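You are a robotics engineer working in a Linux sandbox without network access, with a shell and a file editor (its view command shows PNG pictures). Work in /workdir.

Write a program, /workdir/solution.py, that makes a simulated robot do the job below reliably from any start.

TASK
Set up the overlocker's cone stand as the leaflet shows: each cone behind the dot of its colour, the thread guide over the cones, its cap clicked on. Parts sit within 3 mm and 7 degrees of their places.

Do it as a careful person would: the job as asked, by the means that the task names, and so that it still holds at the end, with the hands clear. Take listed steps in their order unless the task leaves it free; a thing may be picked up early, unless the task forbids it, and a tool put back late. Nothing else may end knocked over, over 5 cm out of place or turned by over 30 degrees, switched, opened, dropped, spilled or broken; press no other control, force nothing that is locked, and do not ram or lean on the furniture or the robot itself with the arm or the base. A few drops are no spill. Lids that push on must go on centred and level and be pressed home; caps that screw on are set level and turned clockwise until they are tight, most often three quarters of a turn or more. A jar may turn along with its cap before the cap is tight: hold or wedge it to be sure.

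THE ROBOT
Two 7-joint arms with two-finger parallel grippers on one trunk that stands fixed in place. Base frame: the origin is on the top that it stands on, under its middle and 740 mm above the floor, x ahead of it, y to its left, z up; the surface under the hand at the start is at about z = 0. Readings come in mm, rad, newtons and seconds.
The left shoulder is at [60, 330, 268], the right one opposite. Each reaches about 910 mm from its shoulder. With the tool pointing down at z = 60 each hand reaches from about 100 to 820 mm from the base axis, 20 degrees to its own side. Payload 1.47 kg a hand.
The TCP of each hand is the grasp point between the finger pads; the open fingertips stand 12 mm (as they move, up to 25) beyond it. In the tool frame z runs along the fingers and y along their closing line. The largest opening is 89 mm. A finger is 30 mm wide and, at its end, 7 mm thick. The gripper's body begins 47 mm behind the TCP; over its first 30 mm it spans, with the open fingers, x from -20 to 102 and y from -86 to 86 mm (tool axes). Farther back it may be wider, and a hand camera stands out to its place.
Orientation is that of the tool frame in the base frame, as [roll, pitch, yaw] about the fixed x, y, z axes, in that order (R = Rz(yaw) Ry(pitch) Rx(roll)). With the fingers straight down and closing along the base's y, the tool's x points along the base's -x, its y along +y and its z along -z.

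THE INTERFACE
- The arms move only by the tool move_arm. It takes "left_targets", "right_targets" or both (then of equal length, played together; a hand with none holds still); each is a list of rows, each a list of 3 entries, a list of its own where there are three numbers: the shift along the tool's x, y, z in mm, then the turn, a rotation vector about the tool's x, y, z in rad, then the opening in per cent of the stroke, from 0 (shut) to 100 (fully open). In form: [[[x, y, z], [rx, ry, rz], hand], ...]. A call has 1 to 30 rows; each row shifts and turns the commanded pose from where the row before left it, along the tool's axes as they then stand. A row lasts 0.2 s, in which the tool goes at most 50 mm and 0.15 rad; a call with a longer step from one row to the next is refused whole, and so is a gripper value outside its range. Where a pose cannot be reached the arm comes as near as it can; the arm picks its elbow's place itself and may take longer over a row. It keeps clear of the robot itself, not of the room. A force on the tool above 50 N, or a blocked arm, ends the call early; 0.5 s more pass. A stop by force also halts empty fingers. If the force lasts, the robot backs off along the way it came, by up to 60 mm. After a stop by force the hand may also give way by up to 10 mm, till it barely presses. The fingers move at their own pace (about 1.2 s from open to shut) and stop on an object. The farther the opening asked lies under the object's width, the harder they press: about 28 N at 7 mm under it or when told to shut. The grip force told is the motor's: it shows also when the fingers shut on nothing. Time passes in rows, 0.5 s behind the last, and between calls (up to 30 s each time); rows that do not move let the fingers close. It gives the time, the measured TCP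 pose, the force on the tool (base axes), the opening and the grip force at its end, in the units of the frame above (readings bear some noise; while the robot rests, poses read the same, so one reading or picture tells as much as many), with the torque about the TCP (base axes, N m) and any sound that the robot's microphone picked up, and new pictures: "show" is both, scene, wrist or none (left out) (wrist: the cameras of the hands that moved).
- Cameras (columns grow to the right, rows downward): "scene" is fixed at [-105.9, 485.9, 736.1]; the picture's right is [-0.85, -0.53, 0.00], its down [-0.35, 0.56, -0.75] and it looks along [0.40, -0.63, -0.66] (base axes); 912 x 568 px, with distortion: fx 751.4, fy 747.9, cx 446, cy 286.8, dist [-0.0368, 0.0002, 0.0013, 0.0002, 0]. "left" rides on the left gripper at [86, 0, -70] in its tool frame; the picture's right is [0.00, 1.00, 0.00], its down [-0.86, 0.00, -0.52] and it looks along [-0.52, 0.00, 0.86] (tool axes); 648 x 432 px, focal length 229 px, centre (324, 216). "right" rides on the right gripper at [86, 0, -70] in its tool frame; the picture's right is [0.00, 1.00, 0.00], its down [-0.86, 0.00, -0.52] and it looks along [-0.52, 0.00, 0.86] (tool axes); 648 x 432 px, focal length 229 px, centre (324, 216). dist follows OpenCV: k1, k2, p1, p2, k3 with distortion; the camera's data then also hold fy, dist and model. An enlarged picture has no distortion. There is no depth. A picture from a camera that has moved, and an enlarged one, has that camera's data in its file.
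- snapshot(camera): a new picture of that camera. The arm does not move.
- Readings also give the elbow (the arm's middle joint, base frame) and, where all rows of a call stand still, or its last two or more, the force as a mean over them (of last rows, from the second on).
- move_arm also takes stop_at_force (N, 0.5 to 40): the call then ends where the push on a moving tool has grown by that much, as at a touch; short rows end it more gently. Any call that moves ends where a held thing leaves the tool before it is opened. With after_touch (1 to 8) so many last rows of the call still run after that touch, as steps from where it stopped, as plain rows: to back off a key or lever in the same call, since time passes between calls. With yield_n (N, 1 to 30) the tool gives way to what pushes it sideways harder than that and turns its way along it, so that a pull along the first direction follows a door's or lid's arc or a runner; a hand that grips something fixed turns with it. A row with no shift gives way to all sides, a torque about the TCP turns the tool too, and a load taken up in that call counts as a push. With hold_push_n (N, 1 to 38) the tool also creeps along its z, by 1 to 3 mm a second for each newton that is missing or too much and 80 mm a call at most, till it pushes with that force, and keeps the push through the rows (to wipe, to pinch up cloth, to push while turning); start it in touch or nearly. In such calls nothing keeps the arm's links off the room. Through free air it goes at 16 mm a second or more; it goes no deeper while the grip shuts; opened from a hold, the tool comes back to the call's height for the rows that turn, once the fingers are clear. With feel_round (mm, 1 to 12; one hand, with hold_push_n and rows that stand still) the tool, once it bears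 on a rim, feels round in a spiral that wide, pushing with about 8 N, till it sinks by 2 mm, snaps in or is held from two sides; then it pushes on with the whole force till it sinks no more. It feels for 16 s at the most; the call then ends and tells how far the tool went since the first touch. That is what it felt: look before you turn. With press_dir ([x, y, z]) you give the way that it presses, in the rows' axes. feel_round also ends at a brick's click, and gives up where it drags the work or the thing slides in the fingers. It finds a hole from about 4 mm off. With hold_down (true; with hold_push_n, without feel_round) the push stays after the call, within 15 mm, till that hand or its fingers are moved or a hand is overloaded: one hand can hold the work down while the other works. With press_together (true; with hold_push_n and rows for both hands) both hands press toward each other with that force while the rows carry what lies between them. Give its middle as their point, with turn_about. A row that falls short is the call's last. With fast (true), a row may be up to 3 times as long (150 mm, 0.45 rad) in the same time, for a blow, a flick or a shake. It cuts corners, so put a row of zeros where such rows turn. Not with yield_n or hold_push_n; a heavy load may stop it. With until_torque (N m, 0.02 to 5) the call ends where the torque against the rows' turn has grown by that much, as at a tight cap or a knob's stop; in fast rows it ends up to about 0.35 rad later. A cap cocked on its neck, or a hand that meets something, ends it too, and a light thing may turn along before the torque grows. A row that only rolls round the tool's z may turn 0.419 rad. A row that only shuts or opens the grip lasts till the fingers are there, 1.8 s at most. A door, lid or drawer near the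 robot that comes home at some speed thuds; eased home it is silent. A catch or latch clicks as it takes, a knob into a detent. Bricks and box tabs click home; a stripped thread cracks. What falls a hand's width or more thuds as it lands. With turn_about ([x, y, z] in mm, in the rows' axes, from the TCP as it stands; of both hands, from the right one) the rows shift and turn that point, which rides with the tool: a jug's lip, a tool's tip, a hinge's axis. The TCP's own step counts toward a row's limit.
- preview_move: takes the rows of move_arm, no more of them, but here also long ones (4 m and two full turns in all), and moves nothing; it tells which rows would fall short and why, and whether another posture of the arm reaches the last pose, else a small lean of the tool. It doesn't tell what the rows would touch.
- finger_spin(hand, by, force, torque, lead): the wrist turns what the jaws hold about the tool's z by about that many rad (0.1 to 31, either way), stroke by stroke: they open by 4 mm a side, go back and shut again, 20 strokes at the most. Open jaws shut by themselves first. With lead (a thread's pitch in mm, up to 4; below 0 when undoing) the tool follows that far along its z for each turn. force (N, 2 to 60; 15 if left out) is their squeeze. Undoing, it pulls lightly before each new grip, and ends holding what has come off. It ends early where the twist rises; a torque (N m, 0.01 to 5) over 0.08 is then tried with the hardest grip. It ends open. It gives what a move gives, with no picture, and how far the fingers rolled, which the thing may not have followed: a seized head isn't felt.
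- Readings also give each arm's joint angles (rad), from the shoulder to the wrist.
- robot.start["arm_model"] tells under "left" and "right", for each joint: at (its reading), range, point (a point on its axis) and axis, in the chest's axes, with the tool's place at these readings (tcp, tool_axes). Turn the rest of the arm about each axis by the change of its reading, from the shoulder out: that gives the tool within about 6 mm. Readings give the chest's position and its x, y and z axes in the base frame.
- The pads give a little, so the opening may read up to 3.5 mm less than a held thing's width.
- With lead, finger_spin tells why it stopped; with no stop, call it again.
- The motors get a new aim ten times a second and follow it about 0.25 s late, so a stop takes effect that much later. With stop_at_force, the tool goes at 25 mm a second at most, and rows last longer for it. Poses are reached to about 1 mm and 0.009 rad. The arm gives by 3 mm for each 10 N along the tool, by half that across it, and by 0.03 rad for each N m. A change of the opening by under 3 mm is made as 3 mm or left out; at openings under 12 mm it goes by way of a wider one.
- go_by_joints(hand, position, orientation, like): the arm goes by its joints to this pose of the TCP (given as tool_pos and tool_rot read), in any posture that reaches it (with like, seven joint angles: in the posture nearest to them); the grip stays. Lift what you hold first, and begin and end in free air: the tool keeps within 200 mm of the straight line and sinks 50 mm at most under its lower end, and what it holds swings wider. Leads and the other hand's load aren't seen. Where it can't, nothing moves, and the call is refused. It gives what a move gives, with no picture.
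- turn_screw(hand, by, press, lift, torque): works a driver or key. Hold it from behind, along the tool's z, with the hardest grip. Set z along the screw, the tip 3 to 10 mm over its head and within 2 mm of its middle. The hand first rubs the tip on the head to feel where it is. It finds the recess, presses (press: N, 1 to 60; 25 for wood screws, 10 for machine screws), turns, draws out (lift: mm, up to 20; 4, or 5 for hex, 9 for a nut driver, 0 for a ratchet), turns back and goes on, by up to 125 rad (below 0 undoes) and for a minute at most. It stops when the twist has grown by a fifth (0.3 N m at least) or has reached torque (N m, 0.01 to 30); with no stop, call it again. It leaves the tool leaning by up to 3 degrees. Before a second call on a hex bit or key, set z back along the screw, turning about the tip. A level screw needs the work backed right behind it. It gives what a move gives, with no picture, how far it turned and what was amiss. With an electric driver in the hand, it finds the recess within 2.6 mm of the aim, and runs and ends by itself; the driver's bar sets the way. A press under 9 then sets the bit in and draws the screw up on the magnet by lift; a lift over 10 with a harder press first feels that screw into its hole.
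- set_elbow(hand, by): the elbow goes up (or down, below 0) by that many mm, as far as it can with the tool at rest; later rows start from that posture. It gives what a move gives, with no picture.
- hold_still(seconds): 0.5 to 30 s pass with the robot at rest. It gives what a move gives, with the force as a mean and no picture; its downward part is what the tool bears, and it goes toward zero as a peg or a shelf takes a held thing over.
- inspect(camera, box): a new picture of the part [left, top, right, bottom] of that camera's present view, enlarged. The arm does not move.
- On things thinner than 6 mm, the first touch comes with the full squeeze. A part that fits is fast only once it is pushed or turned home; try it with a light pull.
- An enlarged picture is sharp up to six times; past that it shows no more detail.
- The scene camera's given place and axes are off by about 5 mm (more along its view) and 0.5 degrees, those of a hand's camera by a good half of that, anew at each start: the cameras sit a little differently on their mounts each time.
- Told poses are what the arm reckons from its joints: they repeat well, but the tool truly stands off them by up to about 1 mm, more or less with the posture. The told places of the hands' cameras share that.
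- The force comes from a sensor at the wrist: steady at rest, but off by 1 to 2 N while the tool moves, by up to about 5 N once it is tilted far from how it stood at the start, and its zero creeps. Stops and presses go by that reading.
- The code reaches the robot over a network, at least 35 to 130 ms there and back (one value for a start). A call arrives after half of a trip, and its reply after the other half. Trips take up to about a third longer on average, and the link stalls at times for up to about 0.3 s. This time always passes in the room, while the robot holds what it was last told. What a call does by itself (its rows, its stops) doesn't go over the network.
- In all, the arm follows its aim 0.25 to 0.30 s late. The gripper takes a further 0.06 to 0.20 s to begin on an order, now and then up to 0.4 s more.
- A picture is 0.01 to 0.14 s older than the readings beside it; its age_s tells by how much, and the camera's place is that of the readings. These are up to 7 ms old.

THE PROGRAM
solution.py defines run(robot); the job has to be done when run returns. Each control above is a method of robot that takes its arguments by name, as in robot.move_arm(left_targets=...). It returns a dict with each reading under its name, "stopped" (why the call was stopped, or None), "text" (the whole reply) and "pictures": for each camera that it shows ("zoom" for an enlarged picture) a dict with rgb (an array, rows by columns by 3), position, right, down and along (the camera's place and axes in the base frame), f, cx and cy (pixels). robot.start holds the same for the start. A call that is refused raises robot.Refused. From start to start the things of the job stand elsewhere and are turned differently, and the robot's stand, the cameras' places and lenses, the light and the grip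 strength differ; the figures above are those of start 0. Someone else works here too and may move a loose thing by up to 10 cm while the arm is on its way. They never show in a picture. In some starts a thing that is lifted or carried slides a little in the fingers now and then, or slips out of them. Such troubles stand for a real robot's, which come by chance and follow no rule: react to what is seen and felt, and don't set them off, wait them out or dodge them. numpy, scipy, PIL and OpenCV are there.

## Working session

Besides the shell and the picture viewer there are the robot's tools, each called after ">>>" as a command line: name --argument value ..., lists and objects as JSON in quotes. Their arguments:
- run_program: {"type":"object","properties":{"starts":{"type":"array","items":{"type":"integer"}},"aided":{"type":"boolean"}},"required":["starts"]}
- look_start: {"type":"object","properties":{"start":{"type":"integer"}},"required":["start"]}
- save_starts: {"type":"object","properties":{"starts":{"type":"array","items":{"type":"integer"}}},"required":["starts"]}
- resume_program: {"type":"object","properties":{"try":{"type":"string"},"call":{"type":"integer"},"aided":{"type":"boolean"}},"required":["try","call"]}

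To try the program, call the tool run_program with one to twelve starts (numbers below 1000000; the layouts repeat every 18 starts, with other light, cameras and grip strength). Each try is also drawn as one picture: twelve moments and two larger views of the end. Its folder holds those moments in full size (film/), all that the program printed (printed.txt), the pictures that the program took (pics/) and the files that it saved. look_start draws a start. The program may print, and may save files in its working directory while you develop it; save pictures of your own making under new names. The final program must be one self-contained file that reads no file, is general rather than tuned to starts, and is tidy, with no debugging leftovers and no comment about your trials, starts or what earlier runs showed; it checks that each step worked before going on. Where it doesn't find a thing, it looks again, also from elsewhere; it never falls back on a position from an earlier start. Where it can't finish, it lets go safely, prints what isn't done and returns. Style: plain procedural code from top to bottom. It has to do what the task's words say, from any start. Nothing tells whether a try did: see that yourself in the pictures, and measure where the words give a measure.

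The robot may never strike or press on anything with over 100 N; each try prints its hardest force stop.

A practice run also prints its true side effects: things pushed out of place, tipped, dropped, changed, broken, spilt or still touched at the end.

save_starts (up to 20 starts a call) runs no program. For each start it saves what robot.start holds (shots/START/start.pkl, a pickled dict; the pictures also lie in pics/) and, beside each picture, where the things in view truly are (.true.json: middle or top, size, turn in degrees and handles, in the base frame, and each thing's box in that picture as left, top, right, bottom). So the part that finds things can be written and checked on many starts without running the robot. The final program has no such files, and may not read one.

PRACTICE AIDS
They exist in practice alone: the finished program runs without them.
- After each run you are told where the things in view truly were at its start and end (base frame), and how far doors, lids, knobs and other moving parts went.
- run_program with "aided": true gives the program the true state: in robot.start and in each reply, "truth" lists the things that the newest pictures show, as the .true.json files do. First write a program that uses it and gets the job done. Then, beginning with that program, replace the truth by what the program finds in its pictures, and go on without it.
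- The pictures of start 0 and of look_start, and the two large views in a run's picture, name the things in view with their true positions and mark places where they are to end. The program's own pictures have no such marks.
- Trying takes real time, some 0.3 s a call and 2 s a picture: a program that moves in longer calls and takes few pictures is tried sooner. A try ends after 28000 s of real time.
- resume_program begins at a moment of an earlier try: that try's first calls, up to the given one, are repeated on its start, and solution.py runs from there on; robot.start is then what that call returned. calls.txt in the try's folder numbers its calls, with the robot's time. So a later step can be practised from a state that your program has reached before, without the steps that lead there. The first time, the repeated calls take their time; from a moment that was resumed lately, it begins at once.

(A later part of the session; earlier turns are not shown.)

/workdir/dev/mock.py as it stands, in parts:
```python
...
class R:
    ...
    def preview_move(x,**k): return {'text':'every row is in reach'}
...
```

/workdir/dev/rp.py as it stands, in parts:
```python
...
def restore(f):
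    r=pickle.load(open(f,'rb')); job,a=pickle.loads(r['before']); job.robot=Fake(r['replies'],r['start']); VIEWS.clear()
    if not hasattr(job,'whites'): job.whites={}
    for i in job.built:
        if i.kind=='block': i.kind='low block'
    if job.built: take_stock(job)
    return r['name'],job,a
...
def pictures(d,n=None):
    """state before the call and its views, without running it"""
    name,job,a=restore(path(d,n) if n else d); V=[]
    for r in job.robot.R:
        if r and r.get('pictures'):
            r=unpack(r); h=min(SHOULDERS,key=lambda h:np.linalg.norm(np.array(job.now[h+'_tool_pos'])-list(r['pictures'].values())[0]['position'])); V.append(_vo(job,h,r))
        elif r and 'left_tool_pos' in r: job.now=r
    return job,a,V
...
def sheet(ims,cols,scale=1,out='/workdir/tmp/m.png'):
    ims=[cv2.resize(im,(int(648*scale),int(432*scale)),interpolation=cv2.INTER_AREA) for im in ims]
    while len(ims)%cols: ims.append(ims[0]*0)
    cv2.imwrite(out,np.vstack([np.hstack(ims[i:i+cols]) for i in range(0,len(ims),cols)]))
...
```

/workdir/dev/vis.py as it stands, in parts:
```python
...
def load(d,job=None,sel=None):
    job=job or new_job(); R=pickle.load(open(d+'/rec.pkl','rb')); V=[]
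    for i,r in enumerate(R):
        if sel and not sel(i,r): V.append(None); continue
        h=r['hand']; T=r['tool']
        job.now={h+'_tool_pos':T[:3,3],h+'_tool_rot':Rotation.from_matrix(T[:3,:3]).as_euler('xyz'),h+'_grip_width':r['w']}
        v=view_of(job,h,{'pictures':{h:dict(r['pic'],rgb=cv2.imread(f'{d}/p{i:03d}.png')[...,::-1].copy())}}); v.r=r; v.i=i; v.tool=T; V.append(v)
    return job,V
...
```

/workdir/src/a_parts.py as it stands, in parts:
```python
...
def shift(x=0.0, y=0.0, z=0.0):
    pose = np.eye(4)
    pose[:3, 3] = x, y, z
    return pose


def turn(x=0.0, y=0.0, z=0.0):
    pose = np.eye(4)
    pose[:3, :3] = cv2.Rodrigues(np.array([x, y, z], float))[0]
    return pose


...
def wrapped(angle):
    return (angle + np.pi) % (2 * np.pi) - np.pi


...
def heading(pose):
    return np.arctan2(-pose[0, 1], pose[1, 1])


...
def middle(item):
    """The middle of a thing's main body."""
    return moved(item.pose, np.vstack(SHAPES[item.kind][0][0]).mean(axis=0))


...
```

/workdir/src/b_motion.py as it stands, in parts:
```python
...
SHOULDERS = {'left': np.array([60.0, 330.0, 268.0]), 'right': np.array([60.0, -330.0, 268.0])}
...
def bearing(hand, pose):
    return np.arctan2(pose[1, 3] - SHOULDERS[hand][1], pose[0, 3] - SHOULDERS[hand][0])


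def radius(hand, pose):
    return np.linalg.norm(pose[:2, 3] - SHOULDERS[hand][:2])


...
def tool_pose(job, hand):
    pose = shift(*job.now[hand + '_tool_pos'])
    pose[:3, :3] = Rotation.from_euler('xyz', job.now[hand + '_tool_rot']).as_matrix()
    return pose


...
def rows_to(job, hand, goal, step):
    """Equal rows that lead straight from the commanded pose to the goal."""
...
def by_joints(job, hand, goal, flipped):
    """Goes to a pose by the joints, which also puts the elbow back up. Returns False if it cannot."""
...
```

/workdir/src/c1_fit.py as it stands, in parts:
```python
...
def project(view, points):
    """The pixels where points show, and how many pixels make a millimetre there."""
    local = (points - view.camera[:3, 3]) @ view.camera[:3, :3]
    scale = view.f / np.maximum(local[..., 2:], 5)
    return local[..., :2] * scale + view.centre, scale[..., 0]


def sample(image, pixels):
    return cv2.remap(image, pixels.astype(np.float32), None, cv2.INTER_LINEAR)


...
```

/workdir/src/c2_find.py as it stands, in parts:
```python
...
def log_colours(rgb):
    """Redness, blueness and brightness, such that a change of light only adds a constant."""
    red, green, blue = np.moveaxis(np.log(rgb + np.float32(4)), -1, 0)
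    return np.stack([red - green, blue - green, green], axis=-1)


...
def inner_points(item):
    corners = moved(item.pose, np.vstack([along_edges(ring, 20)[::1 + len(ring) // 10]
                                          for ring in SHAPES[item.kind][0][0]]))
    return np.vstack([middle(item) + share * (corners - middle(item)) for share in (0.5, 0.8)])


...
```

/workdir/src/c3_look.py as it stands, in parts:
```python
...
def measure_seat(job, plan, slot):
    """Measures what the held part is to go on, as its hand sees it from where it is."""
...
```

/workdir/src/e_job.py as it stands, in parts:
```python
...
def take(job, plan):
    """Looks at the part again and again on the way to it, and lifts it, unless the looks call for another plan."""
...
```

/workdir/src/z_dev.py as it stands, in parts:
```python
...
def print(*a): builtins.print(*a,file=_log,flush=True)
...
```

```bash
cd /workdir && grep -n -B6 -A14 'v054 measure_seat' runs/022_start55/log.txt | cut -c1-260; for s in 56 57 59 60; do echo "=== $s"; grep -v '^   #' runs/022_start$s/log.txt | grep -v 'REFUSED\|look_again\| take\|measure_seat\|measure_grip\|measure_loose\|sits\|^==' | cut -c1-200 | uniq -c| tail; done; export OMP_NUM_THREADS=1 OPENBLAS_NUM_THREADS=1; cat > tmp/g7.py <<'E'
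exec(open('dev/rp.py').read())
ims=[]
for d,n in [('022_start54',80),('022_start62',50),('022_start58',70),('022_start55',47)]:
    job,a,V=pictures(d,n); v=V[0]; it=a[1]
    c=project(v,middle(it))[0].astype(int); x,y=np.clip(c,[54,36],[648-54,432-36])
    ims.append(cv2.resize(v.rgb[y-36:y+36,x-54:x+54,::-1],(648,432),interpolation=cv2.INTER_CUBIC))
    px=project(v,inner_points(it))[0][None]
    col=sample(log_colours(v.rgb)-job.whites[v.hand],px)[0]; print(d,np.percentile(col,[5,25,50,75,95],axis=0).T.round(2).tolist(), np.median(sample(v.rgb,px)[0],axis=0),job.whites[v.hand].round(2).tolist())
sheet(ims,4,0.5)
E
python3 tmp/g7.py
```

```text
316-#336 REFUSED go_by_joints it found no way there; nothing moved [ 208.2 -314.6  266.9]
317-   #337 510s r J [ 274.7 -619.8  266.6] F [ 0.1  0.4 -0.4] w 38.0 27.2  [-0.8  0.1 -0.   1.8  2.9 -1.3 -0. ]  
318-   #338 512s r J [ 208.2 -314.6  266.3] F [ 0.   0.  -0.7] w 38.0 26.7  [ 0.5 -0.6 -0.   2.5  2.9 -1.3 -1. ]  
319-   #339 513s r J [ 208.  -314.7  266.3] F [-0.1 -0.2 -0.5] w 38.0 26.8  [ 0.4 -0.6 -0.1  2.5  3.1 -1.3 -1.3]  
320-   #340 514s r m [ 207.8 -313.8  200.4] F [ 0.5  0.3 -0.4] w 38.0 26.8    
321-  v053 measure_grip [0s] d [ 0.7 -0.3 -1.4] r [-0.   0.6  0. ] s0.76
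322:  v054 measure_seat [0s] d [-1.4  0.2 -0. ] r [-0.1  0.1 -0.2] s['0.65', '0.54']
323-   #343 515s r m [ 207.  -314.7  158.4] F [ 0.1  0.3 -0.2] w 38.0 27.2    
324-   #344 518s r m [ 207.7 -314.9  146.8] F [ 0.4  0.1 -0.5] w 38.0 27.4 [5]   
325-   #345 521s r m [ 206.7 -315.    85.8] F [ 0.5  0.3 -0.4] w 38.0 26.9 [5]   
326-   #346 523s r m [ 207.2 -315.    78.8] F [0.2 0.2 0.9] w 38.0 27.2 [5]  stopped in row 6 (right hand): touch; the  
327-   #347 524s r m [ 207.1 -315.    78.7] F [ 0.5  0.2 -0.4] w 55.6 0.0    
328-   #348 525s r m [ 206.9 -315.2   83.9] F [ 0.3  0.4 -0.5] w 55.6 0.1    {'right hand out of reach, approached as far as the arm can': "row 1 (row 1: the arm would meet the robot's body; short by 27.0 mm and 0.0 rad)"}
329-holder 1: the right arm fell short
330-   #349 526s r m [ 207.  -315.2   83.8] F [ 0.2  0.2 -0.6] w 55.6 0.0    
331-   #350 526s r m [ 207.2 -315.    86.6] F [ 0.2  0.2 -0.4] w 55.6 0.1    {'right hand out of reach, approached as far as the arm can': "row 1 (row 1: the arm would meet the robot's body; short by 40.0 mm and 0.0 rad)"}
332-holder 1: the right arm fell short
333-   #351 527s r m [ 207.  -315.    86.6] F [ 0.2  0.2 -0.4] w 55.6 0.0    
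334-   #352 528s r m [ 207.2 -315.    87.6] F [ 0.5 -0.1 -0.4] w 55.6 0.1    {'right hand out of reach, approached as far as the arm can': "row 1 (row 1: the arm would meet the robot's body; short by 40.0 mm and 0.0 rad)"}
335-holder 1: the right arm fell short
336-   #353 529s r m [ 207.1 -315.    87.5] F [ 0.6 -0.2 -0.4] w 55.6 0.2    
=== 56
      1 felt 4: the right arm cannot go there
      1 #443 preview right hand would fall short: row 1 (row 1: joint 1 at its end (1 is at the shoulder); short by 8.0 mm and 0.035 rad; another posture of the arm reaches the last pose)
      1 felt 4: the right arm cannot go there
      1 #470 preview right hand would fall short: row 5, 6, 7, 8, 9, 10 (row 5: joint 1 at its end (1 is at the shoulder); short by 16.0 mm and 0.122 rad; another posture of the arm reaches the last pose)
      1 felt 4: the right arm cannot go there
      1 #477 preview right hand would fall short: row 4, 5 (row 4: joint 1 at its end (1 is at the shoulder); short by 6.0 mm and 0.07 rad; another posture of the arm reaches the last pose)
      1 felt 4: the right arm cannot go there
      1 #481 preview right hand would fall short: row 5 (row 5: joint 1 at its end (1 is at the shoulder); short by 5.0 mm and 0.07 rad; another posture of the arm reaches the last pose)
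      1 felt 4: the right arm cannot go there
      1 Not done: holder 3, holder 4, cone 1, cone 2, cone 3, cone 4, thick mast 1, thin mast 1, guide 1, cap 1
=== 57
      1   v001 get_bearings [37s] +cone/r(323,45,63) s0.50 +cone/b(423,145,63) s0.62 +cone/g(321,146,62) s0.56 +cone/y(422,45,63) s0.52 +holder(326,-432,33) s0.70 +holder(332,-592,33) s0.66 +holder(400,-528,3
      1 felt 4: it slipped out of the fingers
      1   v044 look_around [4s] +felt(358,-215,25) L0.39 s0.46
      1 felt 4: it slipped out of the fingers
      1   v050 look_around [1s] +felt(257,-86,36) s0.66
      1 Not done: holder 4, cone 1, cone 2, cone 3, cone 4, thick mast 1, thin mast 1, guide 1, cap 1
=== 59
      1   v001 get_bearings [42s] +cone/r(322,45,62) s0.60 +cone/b(437,136,62) s0.55 +cone/g(322,144,62) s0.57 +cone/y(408,34,62) s0.55 +holder(416,-640,29) L0.40 s0.59 +holder(332,-591,32) s0.55 +holder(312,
      1 felt 4: the fingers did not close on it
      1   v045 look_around [2s] -felt(115,-434,4) s0.71 +felt(69,-501,5) s0.64
      1 Not done: holder 3, holder 4, cone 1, cone 2, cone 3, cone 4, thick mast 1, thin mast 1, guide 1, cap 1
=== 60
      1   v001 get_bearings [43s] +cone/r(324,245,63) s0.56 +cone/b(438,333,62) s0.49 +cone/g(323,345,63) s0.46 +cone/y(423,245,63) s0.43 +holder(350,-329,34) s0.64 +holder(425,-301,34) s0.58 +holder(442,-209
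      1 #59 preview right hand would fall short: row 3 (row 3: the arm would meet the other arm; short by 5.0 mm and 0.035 rad; no clear posture reaches the last pose from here; it does with the tool turned b
      1 pin 1: the right arm cannot go there
      1   v002 look_around [1s] 
      1 felt 4: the right arm fell short
      1   v040 look_around [0s] 
      1 Not done: holder 3, holder 4, cone 1, cone 2, cone 3, cone 4, thick mast 1, thin mast 1, guide 1, cap 1
022_start54 [[0.34, 0.36, 0.37, 0.44, 0.52], [-1.08, -0.66, -0.44, -0.41, -0.36], [-1.47, -0.89, -0.61, -0.59, -0.56]] [176.  117.5  68.5] [0.019999999552965164, -0.07999999821186066, 5.409999847412109]
022_start62 [[0.35, 0.38, 0.39, 0.46, 0.52], [-1.09, -0.73, -0.51, -0.47, -0.42], [-1.41, -0.68, -0.45, -0.42, -0.39]] [206. 133.  75.] [0.03999999910593033, -0.03999999910593033, 5.369999885559082]
022_start58 [[0.3, 0.33, 0.35, 0.46, 0.56], [-1.23, -0.94, -0.42, -0.38, -0.33], [-1.35, -0.85, -0.34, -0.31, -0.3]] [244. 147.  82.] [0.15000000596046448, -0.15000000596046448, 5.360000133514404]
022_start55 [[0.36, 0.37, 0.39, 0.44, 0.51], [-1.14, -0.79, -0.46, -0.44, -0.41], [-1.44, -0.73, -0.5, -0.47, -0.45]] [192.  117.   63.5] [0.10000000149011612, -0.12999999523162842, 5.300000190734863]
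```

View /workdir/tmp/m.png

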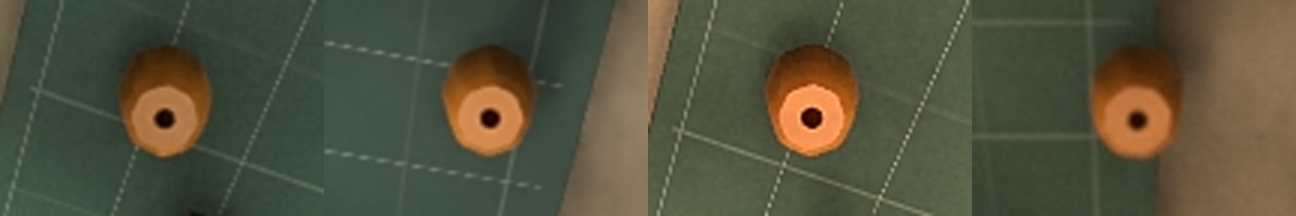

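```bash
cd /workdir && export OMP_NUM_THREADS=1; python3 - <<'E'
exec(open('dev/rp.py').read())
for f in sorted(glob.glob('runs/022_start5[45]/v*measure_seat.pkl')):
    name,job,a=restore(f); h=a[0].hand; T=tool_pose(job,h)
    if radius(h,T)<170: print(f[9:22],a[0].item.kind,T[:3,3],'twist %.2f'%wrapped(heading(T)-bearing(h,T)),np.round(job.now[h+'_joint angles'],2).tolist(),job.now[h+'_elbow'],a[0].take.flipped)
E
echo; grep -n -m1 -B22 -A25 'cannot go there' runs/022_start56/log.txt | cut -c1-230
```

```text
start54/v005_ pin [ 207.1 -314.5  141.4] twist 1.47 [0.41, -0.5, -0.21, 2.76, 3.01, -0.86, -1.26] [-21.9, -376.9, 550.0] True
start54/v025_ felt [ 207.8 -317.3  192.9] twist 1.49 [0.37, -0.57, -0.18, 2.66, 3.04, -1.05, -1.31] [-44.2, -380.1, 542.2] True
start54/v060_ holder [ 206.8 -314.7  200.5] twist 1.64 [0.41, -0.59, -0.19, 2.64, 3.03, -1.08, -1.44] [-46.8, -388.0, 540.1] True
start55/v005_ pin [ 208.6 -314.8  141.1] twist 1.47 [0.42, -0.48, -0.22, 2.75, 3.01, -0.87, -1.27] [-18.0, -377.0, 550.9] True
start55/v025_ felt [ 206.5 -314.3  192.6] twist 1.11 [0.4, -0.58, -0.19, 2.66, 3.03, -1.05, -0.92] [-42.9, -385.0, 542.0] True
start55/v054_ holder [ 207.8 -313.8  200.4] twist 1.47 [0.39, -0.58, -0.17, 2.64, 3.04, -1.08, -1.28] [-45.1, -382.9, 540.8] True

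320- take felt(232,-376,13) s0.42 right cost 12 flip True put toollean 0.00 pitch -0.00
321-   #353 513s r J [ 379.  -415.   370.2] F [-0.4 -0.5 -0.1] w 88.9 0.0  [-0.2 -0.5 -0.   2.1 -0.   1.5 -1.6]  
322-   #354 520s r J [ 379.1 -415.1  369.8] F [-0.6 -0.8 -0.3] w 88.9 0.0  [-1.5  0.1  1.3  1.6  3.1 -1.5  1.7]  
323-   #355 524s r J [ 231.2 -375.5  252.6] F [-0.6 -0.4  0.1] w 88.9 0.0  [ 0.  -0.5 -0.2  2.4  3.1 -1.2 -1.3]  
324-  v052 look_again [0s] 
325-   #358 526s r m [ 231.3 -376.    91.1] F [-0.6 -0.3 -0.2] w 67.7 0.0    
326-  v053 measure_loose [0s] felt(232,-376,14) s0.63 d [-0.2  0.   0.2] r [ 0.  0. -0.] True
327-   #360 527s r m [ 230.9 -376.2   53. ] F [-0.6 -0.6  0.2] w 67.7 0.1    
328-   #361 528s r m [ 231.4 -375.6   33.4] F [-0.6 -0.5 -0.3] w 67.7 0.1 [6]   
329-   #362 530s r m [ 231.5 -375.7   33.7] F [-0.6 -0.6  1.3] w 50.0 2.9    
330-   #363 532s r m [ 231.2 -375.4   61.7] F [-0.4 -0.5 -0.5] w 50.0 2.6 [12]   
331-   #364 533s r m [ 230.3 -375.   253.5] F [-0.2 -0.3 -0.3] w 50.0 2.9    
332-#365 REFUSED go_by_joints it found no way there; nothing moved [256.4  63.6 253.2]
333-   #366 534s r J [ 231.5 -375.4  253. ] F [-0.6 -0.6  0.1] w 50.0 2.6  [ 0.1 -0.5 -0.   2.4  2.9 -1.2 -1.1]  
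334-#367 REFUSED go_by_joints it found no way there; nothing moved [256.4  63.6 253.2]
335-   #368 536s r J [ 303.  -309.9  253.5] F [-0.5 -0.3 -0.3] w 50.0 2.6  [ 0.2 -0.2  0.   2.2  3.1 -1.3 -0.4]  
336-#369 REFUSED go_by_joints it found no way there; nothing moved [ 341.4 -203.1  253.2]
337-   #371 538s r m [ 341.9 -203.5  253. ] F [-0.3 -0.2  0. ] w 50.0 3.0    
338-#372 REFUSED go_by_joints it found no way there; nothing moved [329.8 -70.6 253.2]
339-   #374 540s r m [330.1 -70.9 252.9] F [-0.5 -0.3 -0.4] w 50.0 2.4    
340-#375 REFUSED go_by_joints it found no way there; nothing moved [256.4  63.6 253.2]
341-#376 preview right hand would fall short: row 3, 4, 5 (row 3: joint 1 at its end (1 is at the shoulder); short by 30.0 mm and 0.105 rad; another posture of the arm reaches the last pose)
342:felt 4: the right arm cannot go there
343-#377 REFUSED go_by_joints it found no way there; nothing moved [256.4  63.6 253.2]
344-#378 REFUSED go_by_joints it found no way there; nothing moved [330.1 -70.9 252.9]
345-#379 REFUSED go_by_joints it found no way there; nothing moved [317.7 -36.4 253. ]
346-   #381 541s r m [317.6 -36.2 252.8] F [-0.5 -0.5 -0.3] w 50.0 2.6    
347-#382 REFUSED go_by_joints it found no way there; nothing moved [301.3  -2.1 253. ]
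348-#383 preview right hand would fall short: row 2, 3 (row 2: joint 1 at its end (1 is at the shoulder); short by 11.0 mm and 0.087 rad; another posture of the arm reaches the last pose)
349-felt 4: the right arm cannot go there
350-#384 REFUSED go_by_joints it found no way there; nothing moved [256.4  63.6 253.2]
351-#385 REFUSED go_by_joints it found no way there; nothing moved [317.6 -36.2 252.8]
352-#386 REFUSED go_by_joints it found no way there; nothing moved [305.7 -10.5 252.9]
353-#387 preview right hand would fall short: row 3 (row 3: joint 1 at its end (1 is at the shoulder); short by 11.0 mm and 0.105 rad; another posture of the arm reaches the last pose)
354-felt 4: the right arm cannot go there
355-   #388 546s r J [ 242.2 -368.9  261.9] F [-0.6 -0.6 -0.1] w 49.0 0.1  [ 0.1 -0.5 -0.2  2.4  3.  -1.2  1.6] stopped (right hand): the held thing left the tool; the commanded pose is now the measured {'heard': 'thud', 'stopped 
356-felt 4: it slipped out of the fingers
357-   #389 547s r m [ 242.2 -368.9  261.8] F [-0.7 -0.3  0.2] w 59.8 0.1    
358-   #390 548s r m [ 242.2 -368.9  261.8] F [-0.7 -0.4 -0.2] w 88.9 0.0    
359-   #391 551s r J [ 382.9 -399.3  369.7] F [-0.5 -0.5 -0.2] w 88.9 0.0  [-1.4  0.1  1.3  1.6  3.1 -1.5  1.7]  
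360-   #392 557s r J [ 382.9 -399.6  369.4] F [-0.6 -0.4 -0.4] w 88.9 0.1  [-0.2 -0.5  0.   2.1  0.   1.5 -1.6]  
361-   #393 558s r J [ 353.3 -393.3  259.8] F [-0.6 -0.4  0. ] w 88.9 0.0  [-0.2 -0.6  0.   2.5  0.   1.3 -1.6]  
362-   #397 561s r J [ 353.5 -392.9  259.7] F [-0.6 -0.2  0. ] w 88.9 0.1  [-0.2 -0.6  0.   2.5  0.   1.3  0. ]  
363-   #401 564s r J [ 353.3 -393.   259.4] F [-0.7 -0.3 -0.1] w 88.9 0.2  [-0.2 -0.6  0.   2.5  0.   1.3  1.6]  
364-  v054 look_around [4s] +felt(246,-368,13) L0.08 s0.50
365- take felt(246,-368,13) L0.08 s0.50 right cost 14 flip True put toollean 0.08 pitch -0.00
366-   #405 569s r J [ 383.5 -396.   369.8] F [-0.8 -0.4 -0.2] w 88.9 0.1  [-0.2 -0.5  0.   2.1  0.   1.5  1.6]  
367-   #406 573s r J [ 383.6 -396.   370. ] F [-0.5 -0.8 -0.2] w 88.9 0.0  [-1.4  0.1  1.3  1.6  3.1 -1.5 -1.5]  
```

```bash
cd /workdir && grep -n -m1 -B14 -A10 'did not close' runs/022_start59/log.txt | cut -c1-200; echo;  grep -n -m1 -B10 -A6 'cannot go there' runs/022_start60/log.txt | cut -c1-260; echo; grep -n -m1 -B14 -A6 'fell short' runs/022_start60/log.txt | cut -c1-290; echo; grep -n -B10 -A1 'slipped' runs/022_start57/log.txt | cut -c1-200
```

```text
235-  v042 sits [0s] felt(259,-161,36) s0.75 d [-0.7  0.3 -0.1] r [ 0.2  0.2 -0. ] True
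236-   #247 372s r m [ 259.  -162.5  254. ] F [ 0.1 -0.3 -0.1] w 67.9 0.0    
237-== felt 3 real 412 cpu 52
238- take felt(113,-430,5) s0.51 right cost 85 flip False stop [ 232.5 -557.6    8.2] L0.0 toollean 0.56 pitch -0.55
239-   #248 375s r J [ 355.9 -330.5  311.6] F [ 0.5 -0.3  0.2] w 67.9 0.1  [ 0.7 -0.1 -0.6  1.9  3.1 -1.3 -1.6]  
240-   #249 379s r J [ 312.3 -542.6  370.6] F [ 0.2 -0.3  0.5] w 67.9 0.0  [-1.9  0.1  1.3  1.6  3.1 -1.5 -1.5]  
241-   #250 384s r J [ 312.2 -543.1  370.3] F [ 0.5 -0.5  0.2] w 67.9 0.0  [-0.7 -0.5  0.   2.1  0.   1.5  1.6]  
242-   #251 387s r J [ 114.4 -433.1  252.9] F [ 1.  -1.4  1.7] w 67.9 0.1  [-1.  -0.8 -0.   2.6 -0.   1.9 -0. ]  
243-  v043 look_again [0s] 
244-   #254 389s r m [ 114.2 -433.    97.5] F [ 1.1 -1.5  1.5] w 67.9 0.1    
245-  v044 measure_loose [0s] felt(115,-434,4) s0.71 d [ 1.4 -4.5 -0.5] r [-1.1 -0.5  0. ] True
246-   #256 390s r m [ 124.6 -450.9   54.3] F [ 0.8 -1.3  1.8] w 67.9 0.2    
247-   #257 392s r m [ 115.8 -437.3   28.3] F [ 0.9 -1.7  1.9] w 67.9 0.1 [6]   
248-   #258 393s r m [ 115.7 -437.3   28.2] F [ 0.9 -1.7  1.9] w 45.9 0.1    
249:felt 4: the fingers did not close on it
250-   #259 395s r m [ 115.8 -437.3   28.2] F [ 1.  -1.6  2. ] w 60.1 0.1    
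251-   #260 396s r m [ 115.6 -437.5  252.9] F [ 0.8 -1.3  1.8] w 60.1 0.1    
252-   #261 398s r m [ 115.4 -437.9  253. ] F [ 0.8 -1.2  1.7] w 88.7 0.0    
253-   #262 400s r J [ 198.6 -596.5  260.3] F [ 0.3 -0.6  0. ] w 88.7 0.1  [-1.  -0.6 -0.   2.5 -0.   1.3 -1.5]  
254-   #266 404s r J [ 198.5 -596.4  259.9] F [ 0.2 -0.7  0.1] w 88.7 0.2  [-1.1 -0.6 -0.   2.5 -0.   1.3  0. ]  
255-   #270 407s r J [ 198.3 -596.4  259.9] F [ 0.4 -0.4  0. ] w 88.7 0.2  [-1.1 -0.6  0.   2.5  0.   1.3  1.6]  
256-  v045 look_around [2s] -felt(115,-434,4) s0.71 +felt(69,-501,5) s0.64
257- take felt(69,-501,5) s0.64 right cost 77 flip False stop [ 232.4 -525.     8.3] L0.0 toollean 0.55 pitch -0.55
258-   #274 412s r J [  69.7 -503.7  253.5] F [ 0.6 -1.2  1.1] w 88.7 0.1  [-1.4 -0.6 -0.   2.5 -0.   1.8 -0.1]  
259-  v046 look_again [0s] 

34-   #53 78s r m [258.4  -0.6 308.9] F [ 0.2  0.  -0.2] w 88.8 0.2    
35-  v001 get_bearings [43s] +cone/r(324,245,63) s0.56 +cone/b(438,333,62) s0.49 +cone/g(323,345,63) s0.46 +cone/y(423,245,63) s0.43 +holder(350,-329,34) s0.64 +holder(425,-301,34) s0.58 +holder(442,-209,33) s0.47 +holder(378,-219,33) s0.34 +guide(388,0,26) L0
36-== pin 0 real 172 cpu 44
37- take pin(234,217,59) s0.50 right cost 5 flip False put toollean 0.00 pitch -0.00
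38-#54 REFUSED go_by_joints it found no way there; nothing moved [234.1 217.1 253.9]
39-   #55 109s r J [261.4  52.8 295.5] F [ 0.  -0.1  0.1] w 88.8 0.2  [ 1.  -0.2  0.1  2.   0.   1.3 -1.2]  
40-   #56 110s r J [257.9 107.  281.2] F [0.1 0.  0.3] w 88.8 0.0  [ 1.   0.   0.2  1.9 -0.   1.3 -0.8]  
41-   #57 112s r J [249.  162.4 267.5] F [-0.3 -0.2  0.1] w 88.8 0.0  [ 1.2  0.2  0.   1.7 -0.   1.3 -0.4]  
42-#58 REFUSED go_by_joints it found no way there; nothing moved [234.1 217.1 253.9]
43-#59 preview right hand would fall short: row 3 (row 3: the arm would meet the other arm; short by 5.0 mm and 0.035 rad; no clear posture reaches the last pose from here; it does with the tool turned by [0.087, 0.244, 0.0] rad about the base axes)
44:pin 1: the right arm cannot go there
45-   #60 112s r m [249.  162.  267.4] F [-0.1 -0.1  0.3] w 88.8 0.2    
46-   #61 113s r m [249.  162.  267.4] F [-0.1  0.   0.1] w 88.8 0.0    
47-   #62 115s r J [246.5 155.7 259.6] F [-0.1  0.   0.1] w 88.8 0.0  [ 1.1  0.1  0.1  1.8 -0.   1.2 -1.6]  
48-   #66 118s r J [246.5 155.9 259.3] F [-0.1  0.1  0.1] w 88.8 0.1  [ 1.1  0.2  0.1  1.8 -0.   1.2  0. ]  
49-   #70 121s r J [246.1 156.1 259.9] F [ 0.1 -0.1  0.3] w 88.8 0.0  [1.2 0.2 0.  1.8 0.  1.2 1.6]  
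50-  v002 look_around [1s] 

224-   #241 345s r m [255.1  39.3 133.4] F [ 0.1 -0.1  0.1] w 49.9 2.7 [5]   
225-   #242 348s r m [255.1  39.3  76.7] F [-0.1  0.   0.2] w 49.9 2.6 [5]   
226-   #243 349s r m [255.1  39.8  70.5] F [0.1 0.  0.1] w 49.9 2.2 [5]   
227-   #244 350s r m [255.4  39.4  71.1] F [ 0.1 -0.1  0. ] w 67.5 0.0    
228-   #245 351s r m [255.3  39.1 179.5] F [0.1 0.3 0.3] w 67.5 0.1    
229-  v037 sits [0s] felt(256,39,36) s0.66 d [-0.5 -0.2 -0.1] r [-0.   0.3  0.1] True
230-   #247 352s r m [254.4  39.  254.9] F [ 0.  -0.2  0. ] w 67.5 0.0    
231-== felt 3 real 396 cpu 51
232- take felt(112,-202,5) s0.62 right cost 80 flip True stop [ 231.6 -257.7    9.9] L0.0 toollean 0.54 pitch 0.55
233-   #248 356s r J [ 113.1 -200.   253.7] F [-0.4  0.4 -0.2] w 67.5 0.0  [ 2.3 -0.3 -1.   2.3  3.1 -1.5  0.3]  
234-  v038 look_again [0s] 
235-   #251 358s r m [ 114.  -200.4   97.1] F [ 0.3 -0.2 -0.3] w 67.5 0.0    
236-  v039 measure_loose [0s] felt(111,-202,4) s0.62 d [-1.5  0.  -0.3] r [-0.3  0.2 -0. ] True
237-   #253 359s r m [ 118.1 -192.    74.3] F [-0.3  0.  -0.2] w 67.5 0.1    {'right hand out of reach, approached as far as the arm can': 'row 2 (row 2: joint 1 at its end (1 is at the shoulder); short by 21.0 mm and 0.017 rad)'}
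238:felt 4: the right arm fell short
239-   #254 360s r m [ 118.5 -191.2   74.3] F [-0.2  0.1 -0.2] w 67.5 0.1    
240-   #255 361s r m [ 117.6 -191.3  253.7] F [ 0.   0.2 -0.4] w 67.5 0.1    
241-   #256 362s r m [ 117.7 -191.4  253.6] F [ 0.   0.1 -0.4] w 88.3 0.0    
242-   #257 367s r J [ 312.7 -117.4  369.8] F [ 0.2 -0.1  0.1] w 88.8 0.1  [-0.5  0.1  1.3  1.6  3.1 -1.5  1.6]  
243-   #258 374s r J [ 312.3 -117.7  369.7] F [0.3 0.3 0.1] w 88.3 0.0  [ 0.7 -0.5  0.   2.1  0.   1.5 -1.6]  
244-   #259 375s r J [175.9 -53.2 259.7] F [0.4 0.4 0.3] w 88.8 0.0  [ 1.2 -0.6  0.   2.5  0.   1.3 -1.6]  

242-  v042 look_again [0s] 
243-   #253 378s r m [ 231.  -523.2   92.4] F [-0.1  0.4 -0.2] w 67.5 0.1    
244-  v043 measure_loose [0s] felt(230,-523,15) s0.62 d [-0.6 -0.2 -0.1] r [-0.2  0.1 -0. ] True
245-   #255 380s r m [ 230.8 -521.9   54. ] F [-0.3  0.3  0. ] w 67.2 0.0    
246-   #256 381s r m [ 230.9 -522.7   35. ] F [-0.1  0.5 -0.1] w 67.2 0.0 [6]   
247-   #257 382s r m [ 231.1 -522.8   35.3] F [-0.1  0.4  0.9] w 49.5 3.1    
248-   #258 384s r m [ 231.  -522.6   62.9] F [-0.3  0.5 -0.2] w 49.5 3.1 [12]   
249-   #259 386s r m [ 230.3 -522.7  253.5] F [-0.1  0.5 -0.2] w 49.5 2.6    
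250-   #260 388s r J [ 344.7 -324.3  253.4] F [-0.1  0.3 -0.1] w 49.5 3.1  [ 0.6 -0.1 -0.5  2.1  3.1 -1.2  1.2]  
251-   #261 390s r J [ 328.8 -199.9  252.2] F [-1.9  5.1 -0.3] w 48.3 0.0  [ 1.3 -0.1 -0.8  2.1  3.1 -1.2  1.7] stopped (right hand): the held thing left the tool; the commanded pose is now the measur
252:felt 4: it slipped out of the fingers
253-   #262 392s r m [ 330.6 -203.   252.1] F [-0.2  0.5  0.1] w 59.1 0.2    
--
285-   #302 441s r m [ 264.3 -522.3   91.7] F [-0.4  0.7 -0.3] w 67.5 0.1    
286-  v049 measure_loose [0s] felt(266,-523,15) s0.68 d [ 0.9 -0.7 -0.3] r [-0.3  0.   0. ] True
287-   #304 442s r m [ 265.9 -523.5   54.5] F [ 0.1  0.1 -0.2] w 67.5 0.2    
288-   #305 444s r m [ 265.8 -523.    34.7] F [-0.4  0.2  0. ] w 67.5 0.0 [6]   
289-   #306 445s r m [ 265.8 -523.    34.7] F [-0.4  0.   0.3] w 50.1 3.0    
290-   #307 447s r m [ 265.7 -522.9   63. ] F [-0.2  0.5 -0.4] w 50.1 2.4 [12]   
291-   #308 448s r m [ 265.8 -523.   253.6] F [-0.2  0.3  0.1] w 50.1 2.2    
292-   #309 450s r J [ 356.9 -309.6  253.5] F [-0.2  0.5 -0.1] w 50.1 2.7  [ 0.1 -0.6  0.   2.5  0.   1.2  0.1]  
293-   #310 452s r J [256.4 -85.7 253.1] F [ 0.1  0.4 -0.3] w 48.9 0.0  [ 0.9 -0.6  0.   2.5  0.   1.2 -0.3]  
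294-   #311 453s r m [256.7 -86.2 246.1] F [-0.2  0.6  0. ] w 48.9 0.1   stopped in row 1 (right hand): the held thing left the tool; the commanded pose is now the {'heard': 'thud'}
295:felt 4: it slipped out of the fingers
296-   #312 454s r m [256.6 -86.2 246.3] F [-0.1  0.6 -0.1] w 59.7 0.0    
```

```bash
cd /workdir && export OMP_NUM_THREADS=1; python3 - <<'E'
import pickle,glob,numpy as np,re
r=pickle.load(open('runs/022_start54/v001_get_bearings.pkl','rb'))['start']
for h in ('left','right'):
    m=r['arm_model'][h]; print(h,m if not isinstance(m,dict) else {k:v for k,v in m.items()})
E
python3 - <<'E'
import re,glob,numpy as np
rows=[]
for f in glob.glob('/workdir/runs/02[12]_*/log.txt'):
    for l in open(f):
        m=re.match(r'\s+#\d+ \d+s ([lr]) J \[(.*?)\] F \[.*?\] w (\S+) (\S+)\s+\[(.*?)\]',l)
        if m:
            p=np.array(m[2].split(),float); q=np.array(m[5].split(),float); s=1 if m[1]=='r' else -1
            b=np.arctan2(s*p[1]+330,p[0]-60); r=np.hypot(s*p[1]+330,p[0]-60)
            if q[5]<0: rows.append((round(b,2),round(r),round(p[2]),m[1],float(m[4])>1.5,q.tolist()))
rows.sort()
print(len(rows))
for r in [r for r in rows if r[0]>0.75][::3]: print(r)
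E
```

```text
left {'at': [1.21143, -0.63652, -0.84212, 2.31675, -0.47456, 1.31423, -2.53212], 'range': [[-3.05433, 3.05433], [-2.02458, 2.05949], [-3.05433, 3.05433], [-0.05236, 3.15905], [-3.05433, 3.05433], [-1.65806, 3.10669], [-3.05433, 3.05433]], 'point': [[60.0, 330.0, 0.0], [60.0, 330.0, 0.0], [-1.3, 493.0, 235.7], [45.3, 480.5, 256.4], [351.7, 310.2, 235.7], [351.7, 310.2, 235.7], [413.9, 266.7, 138.6]], 'axis': [[0.0, 0.0, -1.0], [0.9361, 0.3518, 0.0], [0.2091, -0.5564, -0.8042], [0.4123, 0.7959, -0.4434], [-0.7932, 0.553, 0.255], [0.5715, 0.8206, -0.0018], [0.0021, 0.0007, 1.0]], 'slides': [False, False, False, False, False, False, False], 'tcp': [413.5, 266.6, -11.2], 'tool_axes': [[-1.0, -0.0011, 0.0021], [-0.0011, 1.0, -0.0007], [-0.0021, -0.0007, -1.0]]}
right {'at': [0.93358, -0.30578, -0.26826, 2.13087, -0.0829, 1.30708, -2.44364], 'range': [[-3.05433, 3.05433], [-2.02458, 2.05949], [-3.05433, 3.05433], [-0.05236, 3.15905], [-3.05433, 3.05433], [-1.65806, 3.10669], [-3.05433, 3.05433]], 'point': [[60.0, -330.0, 0.0], [60.0, -330.0, 0.0], [7.5, -400.9, 279.4], [47.4, -370.4, 294.7], [320.1, -149.7, 280.0], [320.1, -149.7, 280.0], [378.3, -100.8, 183.0]], 'axis': [[0.0, 0.0, 1.0], [-0.8037, 0.595, 0.0], [-0.1792, -0.242, 0.9536], [-0.6246, 0.7769, 0.0798], [0.7392, 0.621, -0.2606], [-0.6433, 0.7656, -0.0002], [0.0002, -0.0001, -1.0]], 'slides': [False, False, False, False, False, False, False], 'tcp': [378.4, -100.8, 33.2], 'tool_axes': [[-1.0, -0.0009, -0.0002], [-0.0009, 1.0, -0.0001], [0.0002, -0.0001, -1.0]]}
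698
(np.float64(0.82), 243, 253, 'r', False, [1.6, -0.2, -0.8, 2.2, 3.1, -1.2, 0.7])
(np.float64(0.85), 222, 254, 'r', True, [1.1, -0.3, 0.0, 2.3, 2.9, -1.2, 1.7])
(np.float64(0.85), 255, 230, 'r', False, [1.1, -0.4, 0.0, 2.4, 2.8, -1.0, 1.3])
(np.float64(0.89), 312, 254, 'r', True, [2.0, -0.1, -1.0, 2.0, 3.1, -1.2, 0.3])
(np.float64(0.9), 314, 252, 'r', True, [2.1, -0.1, -1.2, 2.0, 3.1, -1.2, 2.2])
(np.float64(0.92), 199, 309, 'l', True, [1.2, -0.4, -0.1, 2.2, 2.9, -1.4, 1.3])
(np.float64(0.93), 331, 309, 'l', True, [-0.4, 0.1, 1.4, 1.8, 3.1, -1.3, 2.2])
(np.float64(0.94), 340, 340, 'l', False, [-0.1, 0.1, 1.1, 1.7, 3.1, -1.4, -0.5])
(np.float64(0.96), 320, 341, 'r', False, [2.1, -0.2, -1.0, 1.8, 3.1, -1.3, -0.8])
(np.float64(0.98), 332, 341, 'r', False, [-0.3, 0.1, 1.4, 1.7, 3.1, -1.4, -0.9])
(np.float64(0.98), 333, 340, 'l', False, [-0.3, 0.1, 1.4, 1.7, 3.0, -1.4, 0.9])
(np.float64(0.98), 333, 340, 'r', False, [-0.3, 0.1, 1.3, 1.7, 3.1, -1.4, -0.7])
(np.float64(0.98), 333, 341, 'l', False, [-0.3, 0.1, 1.3, 1.7, 3.1, -1.4, -0.7])
(np.float64(0.98), 333, 341, 'r', False, [-0.3, 0.1, 1.3, 1.7, 3.1, -1.4, -0.8])
(np.float64(0.98), 333, 341, 'r', False, [-0.3, 0.1, 1.4, 1.7, 3.1, -1.4, 0.9])
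(np.float64(0.98), 353, 310, 'l', True, [0.4, 0.1, 0.7, 1.7, 3.1, -1.4, 2.3])
(np.float64(1.02), 373, 253, 'r', True, [0.6, 0.2, 0.5, 1.8, 3.1, -1.2, 1.8])
(np.float64(1.04), 395, 310, 'l', True, [0.8, 0.3, 0.3, 1.5, 3.1, -1.4, 0.1])
(np.float64(1.05), 395, 308, 'l', True, [1.1, 0.2, 0.1, 1.5, 2.9, -1.4, 0.2])
(np.float64(1.08), 417, 253, 'r', True, [0.9, 0.3, 0.3, 1.6, 3.1, -1.3, 1.9])
(np.float64(1.08), 418, 310, 'l', True, [0.9, 0.3, 0.3, 1.4, 3.1, -1.4, 2.2])
(np.float64(1.11), 387, 230, 'r', False, [0.8, 0.2, 0.3, 1.7, 3.1, -1.2, -0.4])
(np.float64(1.11), 387, 254, 'r', False, [0.8, 0.2, 0.3, 1.7, 3.1, -1.2, -0.5])
(np.float64(1.11), 387, 309, 'r', True, [1.2, 0.2, 0.1, 1.6, 2.9, -1.4, -0.4])
(np.float64(1.11), 388, 254, 'r', False, [0.8, 0.2, 0.4, 1.7, 3.1, -1.2, -0.6])
(np.float64(1.11), 440, 253, 'r', True, [0.9, 0.4, 0.2, 1.4, 3.0, -1.3, -1.3])
(np.float64(1.16), 433, 254, 'r', False, [1.0, 0.4, 0.3, 1.5, 3.0, -1.3, -0.5])
(np.float64(1.16), 434, 309, 'r', True, [1.2, 0.4, 0.1, 1.3, 2.9, -1.5, -0.1])
(np.float64(1.16), 435, 309, 'r', True, [1.2, 0.4, 0.1, 1.3, 2.9, -1.5, -0.1])
(np.float64(1.16), 436, 253, 'r', False, [1.0, 0.4, 0.3, 1.5, 3.0, -1.3, -0.2])
(np.float64(1.17), 434, 253, 'r', False, [1.0, 0.4, 0.2, 1.5, 3.0, -1.3, -0.1])
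(np.float64(1.18), 140, 254, 'r', False, [2.3, -0.3, -1.0, 2.3, 3.1, -1.5, 0.3])
(np.float64(1.22), 310, 312, 'r', False, [1.2, -0.1, 0.2, 1.9, 2.9, -1.3, 1.7])
(np.float64(1.23), 367, 254, 'r', False, [0.8, 0.2, 0.5, 1.8, 3.1, -1.2, -0.4])
(np.float64(1.23), 441, 310, 'l', True, [1.3, 0.4, 0.1, 1.2, 2.9, -1.5, 0.0])
(np.float64(1.23), 442, 310, 'l', True, [1.3, 0.4, 0.1, 1.2, 2.9, -1.5, 0.2])
(np.float64(1.26), 335, 312, 'r', False, [0.0, 0.1, 1.3, 1.8, 3.0, -1.4, -0.1])
(np.float64(1.26), 335, 312, 'r', False, [0.0, 0.1, 1.3, 1.8, 3.1, -1.3, 0.4])
(np.float64(1.26), 336, 311, 'l', False, [0.0, 0.1, 1.3, 1.8, 3.0, -1.3, 0.1])
(np.float64(1.26), 336, 312, 'l', False, [0.0, 0.1, 1.3, 1.8, 3.1, -1.3, -0.2])
(np.float64(1.26), 336, 312, 'l', False, [0.1, 0.1, 1.2, 1.8, 3.1, -1.4, 0.4])
(np.float64(1.26), 336, 312, 'l', False, [0.1, 0.1, 1.3, 1.8, 3.1, -1.3, 2.1])
(np.float64(1.27), 416, 254, 'r', False, [1.0, 0.3, 0.3, 1.6, 3.0, -1.3, -0.2])
(np.float64(1.45), 304, 282, 'r', False, [2.3, -0.1, -0.8, 2.0, 3.1, -1.3, 0.6])
(np.float64(1.54), 336, 283, 'r', False, [0.4, 0.1, 1.3, 1.8, 3.0, -1.3, -0.6])
(np.float64(1.54), 337, 282, 'r', False, [0.4, 0.1, 1.2, 1.8, 3.1, -1.3, 0.1])
(np.float64(1.54), 337, 283, 'r', False, [0.5, 0.1, 1.2, 1.8, 3.1, -1.3, -1.0])
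(np.float64(1.54), 339, 282, 'l', False, [0.5, 0.1, 1.2, 1.8, 3.0, -1.3, -0.6])
(np.float64(1.54), 339, 283, 'l', False, [0.5, 0.1, 1.1, 1.8, 3.0, -1.3, -1.0])
(np.float64(1.54), 339, 283, 'l', False, [0.5, 0.1, 1.1, 1.8, 3.1, -1.3, 2.4])
(np.float64(1.7), 294, 254, 'r', False, [2.4, -0.1, -0.6, 2.1, 3.1, -1.2, -1.9])
```

```bash
cd /workdir && sed -n '344,350p' runs/022_start55/calls.txt | cut -c1-200; cp solution.py tmp/sol_022.py; cat src/a_parts.py src/b_motion.py > solution.py; cat >> solution.py <<'E'

def run(robot):
    job=SimpleNamespace(robot=robot,now=robot.start,heard='',held=None,opening={'right':56,'left':89},tallest=180)
    job.aim={h:tool_pose(job,h) for h in SHOULDERS}; h='right'
    def st(t): print(t,job.now[h+'_tool_pos'],job.now[h+'_tool_rot'],job.now[h+'_joint angles'],job.now[h+'_elbow'])
    def pv(t,goal,step=45): print(t,robot.preview_move(right_targets=rows_to(job,h,goal,step))['text'][:330])
    st('start'); A=job.aim[h]
    pv('up',shift(z=110)@A); pv('up small',shift(z=110)@A,5); pv('down',shift(z=-20)@A)
    for o in (38,48,68): job.opening[h]=o; pv('open %d'%o,shift(z=110)@A)
    job.opening[h]=56
    for a in (-.3,-.15,.15,.3): pv('twist %.2f'%a,shift(z=110)@A@turn(z=a))
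    for d in (3,6,10): pv('out %d'%d,shift(d,0,110)@A)
    for by in (10,-10,-10):
        job.now=robot.set_elbow(hand=h,by=by); st('elbow %d'%by); job.aim[h]=tool_pose(job,h); pv('up',shift(z=110)@job.aim[h])
    print(by_joints(job,h,A,True)); st('J same'); pv('up',shift(z=110)@job.aim[h])
    print(by_joints(job,h,shift(z=30)@A,True)); st('J up'); pv('up',shift(z=110)@job.aim[h])
E
```

```text
344 525.5 s move_arm
345 526.3 s move_arm
346 527.1 s move_arm
347 527.9 s move_arm
348 528.8 s move_arm
349 529.6 s move_arm
350 530.4 s move_arm
```

>>> resume_program --try "022_start55" --call 347

```text
start 55: the program ran to its end; ended at 533 s after 23 calls; force stops 0; side effects: none; picture: runs/023_start55/film.png
truly, at the start (base frame, mm): spool pin middle [182.0, 173.0, 59.0], turned -90.0 degrees; cone holder middle [282.0, -415.0, 28.0], turned -90.0 degrees; yellow overlock cone middle [372.0, 45.0, 65.0], turned -90.0 degrees; spool pin middle [182.0, 121.0, 59.0], turned -90.0 degrees; felt cushion middle [190.0, -503.0, 14.0], turned -90.0 degrees; cone holder middle [276.0, -621.0, 28.0], turned -75.0 degrees; green overlock cone middle [272.0, 145.0, 65.0], turned -90.0 degrees; spool pin middle [182.0, 69.0, 59.0], turned -90.0 degrees; cone holder middle [390.0, -382.0, 28.0], turned -23.0 degrees; blue overlock cone middle [383.0, 143.0, 65.0], turned -63.0 degrees; spool pin middle [182.0, 17.0, 59.0], turned -90.0 degrees; felt cushion middle [314.0, -515.0, 14.0], turned 109.0 degrees; cone holder middle [414.0, -514.0, 28.0], turned -49.0 degrees; red overlock cone middle [272.0, 45.0, 65.0], turned -90.0 degrees; thick mast middle [357.0, -35.0, 92.0], turned -90.0 degrees; thin mast middle [307.0, -355.0, 66.0], turned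 -90.0 degrees
truly, at the end (base frame, mm): spool pin middle [207.0, -86.0, 63.0], turned -170.0 degrees; felt cushion middle [208.0, -162.0, 36.0], turned -130.0 degrees; cone holder middle [282.0, -415.0, 28.0], turned -90.0 degrees; yellow overlock cone middle [372.0, 45.0, 65.0], turned -90.0 degrees; spool pin middle [207.0, -162.0, 63.0], turned -110.0 degrees; felt cushion middle [207.0, -314.0, 36.0], turned 131.0 degrees; cone holder middle [208.0, -315.0, 60.0], turned 55.0 degrees; green overlock cone middle [272.0, 145.0, 65.0], turned -90.0 degrees; spool pin middle [207.0, -238.0, 63.0], turned 110.0 degrees; felt cushion middle [207.0, -85.0, 36.0], turned 30.0 degrees; cone holder middle [390.0, -382.0, 28.0], turned -23.0 degrees; blue overlock cone middle [383.0, 143.0, 65.0], turned -63.0 degrees; spool pin middle [208.0, -314.0, 63.0], turned -100.0 degrees; felt cushion middle [207.0, -238.0, 36.0], turned 18.0 degrees; cone holder middle [414.0, -514.0, 28.0], turned -49.0 degrees; red overlock cone middle [272.0, 45.0, 65.0], turned -90.0 degrees
other posture of the arm reaches the last pose)
twist -0.30 right hand would fall short: row 1, 2, 3 (row 1: the arm would meet the robot's body; short by 37.0 mm and 0.105 rad; another posture of the arm reaches the last pose)
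twist -0.15 right hand would fall short: row 1, 2, 3 (row 1: the arm would meet the robot's body; short by 37.0 mm and 0.052 rad; another posture of the arm reaches the last pose)
twist 0.15 right hand would fall short: row 1, 2, 3 (row 1: the arm would meet the robot's body; short by 37.0 mm and 0.052 rad; another posture of the arm reaches the last pose)
twist 0.30 every row is in reach
out 3 right hand would fall short: row 1, 2, 3 (row 1: the arm would meet the robot's body; short by 37.0 mm and 0.0 rad; another posture of the arm reaches the last pose)
out 6 right hand would fall short: row 1, 2, 3 (row 1: the arm would meet the robot's body; short by 37.0 mm and 0.0 rad; another posture of the arm reaches the last pose)
out 10 every row is in reach
elbow 10 [206.8, -316.0, 196.6] [3.14, -0.005, -1.571] [0.44, -0.583, -0.202, 2.651, 3.009, -1.072, -1.237] [-43.0, -389.9, 541.1]
up right hand would fall short: row 1, 2, 3 (row 1: the arm would meet the robot's body; short by 37.0 mm and 0.0 rad; another posture of the arm reaches the last pose)
elbow -10 [206.8, -316.0, 196.6] [3.14, -0.005, -1.571] [0.44, -0.583, -0.202, 2.651, 3.009, -1.072, -1.237] [-43.0, -389.9, 541.1]
up right hand would fall short: row 1, 2, 3 (row 1: the arm would meet the robot's body; short by 37.0 mm and 0.0 rad; another posture of the arm reaches the last pose)
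elbow -10 [206.8, -316.0, 196.6] [3.14, -0.005, -1.571] [0.44, -0.583, -0.202, 2.651, 3.009, -1.072, -1.237] [-43.0, -389.9, 541.1]
up right hand would fall short: row 1, 2, 3 (row 1: the arm would meet the robot's body; short by 37.0 mm and 0.0 rad; another posture of the arm reaches the last pose)
True
J same [206.9, -316.0, 196.5] [3.14, -0.007, -1.571] [0.363, -0.576, -0.157, 2.649, 3.039, -1.066, -1.29] [-45.1, -378.9, 542.1]
up right hand would fall short: row 1, 2, 3 (row 1: the arm would meet the robot's body; short by 32.0 mm and 0.0 rad; another posture of the arm reaches the last pose)
False
J up [206.9, -316.0, 196.5] [3.14, -0.007, -1.571] [0.363, -0.576, -0.157, 2.649, 3.039, -1.066, -1.29] [-45.1, -378.9, 542.1]
up right hand would fall short: row 1, 2, 3 (row 1: the arm would meet the robot's body; short by 32.0 mm and 0.0 rad; another posture of the arm reaches the last pose)
```

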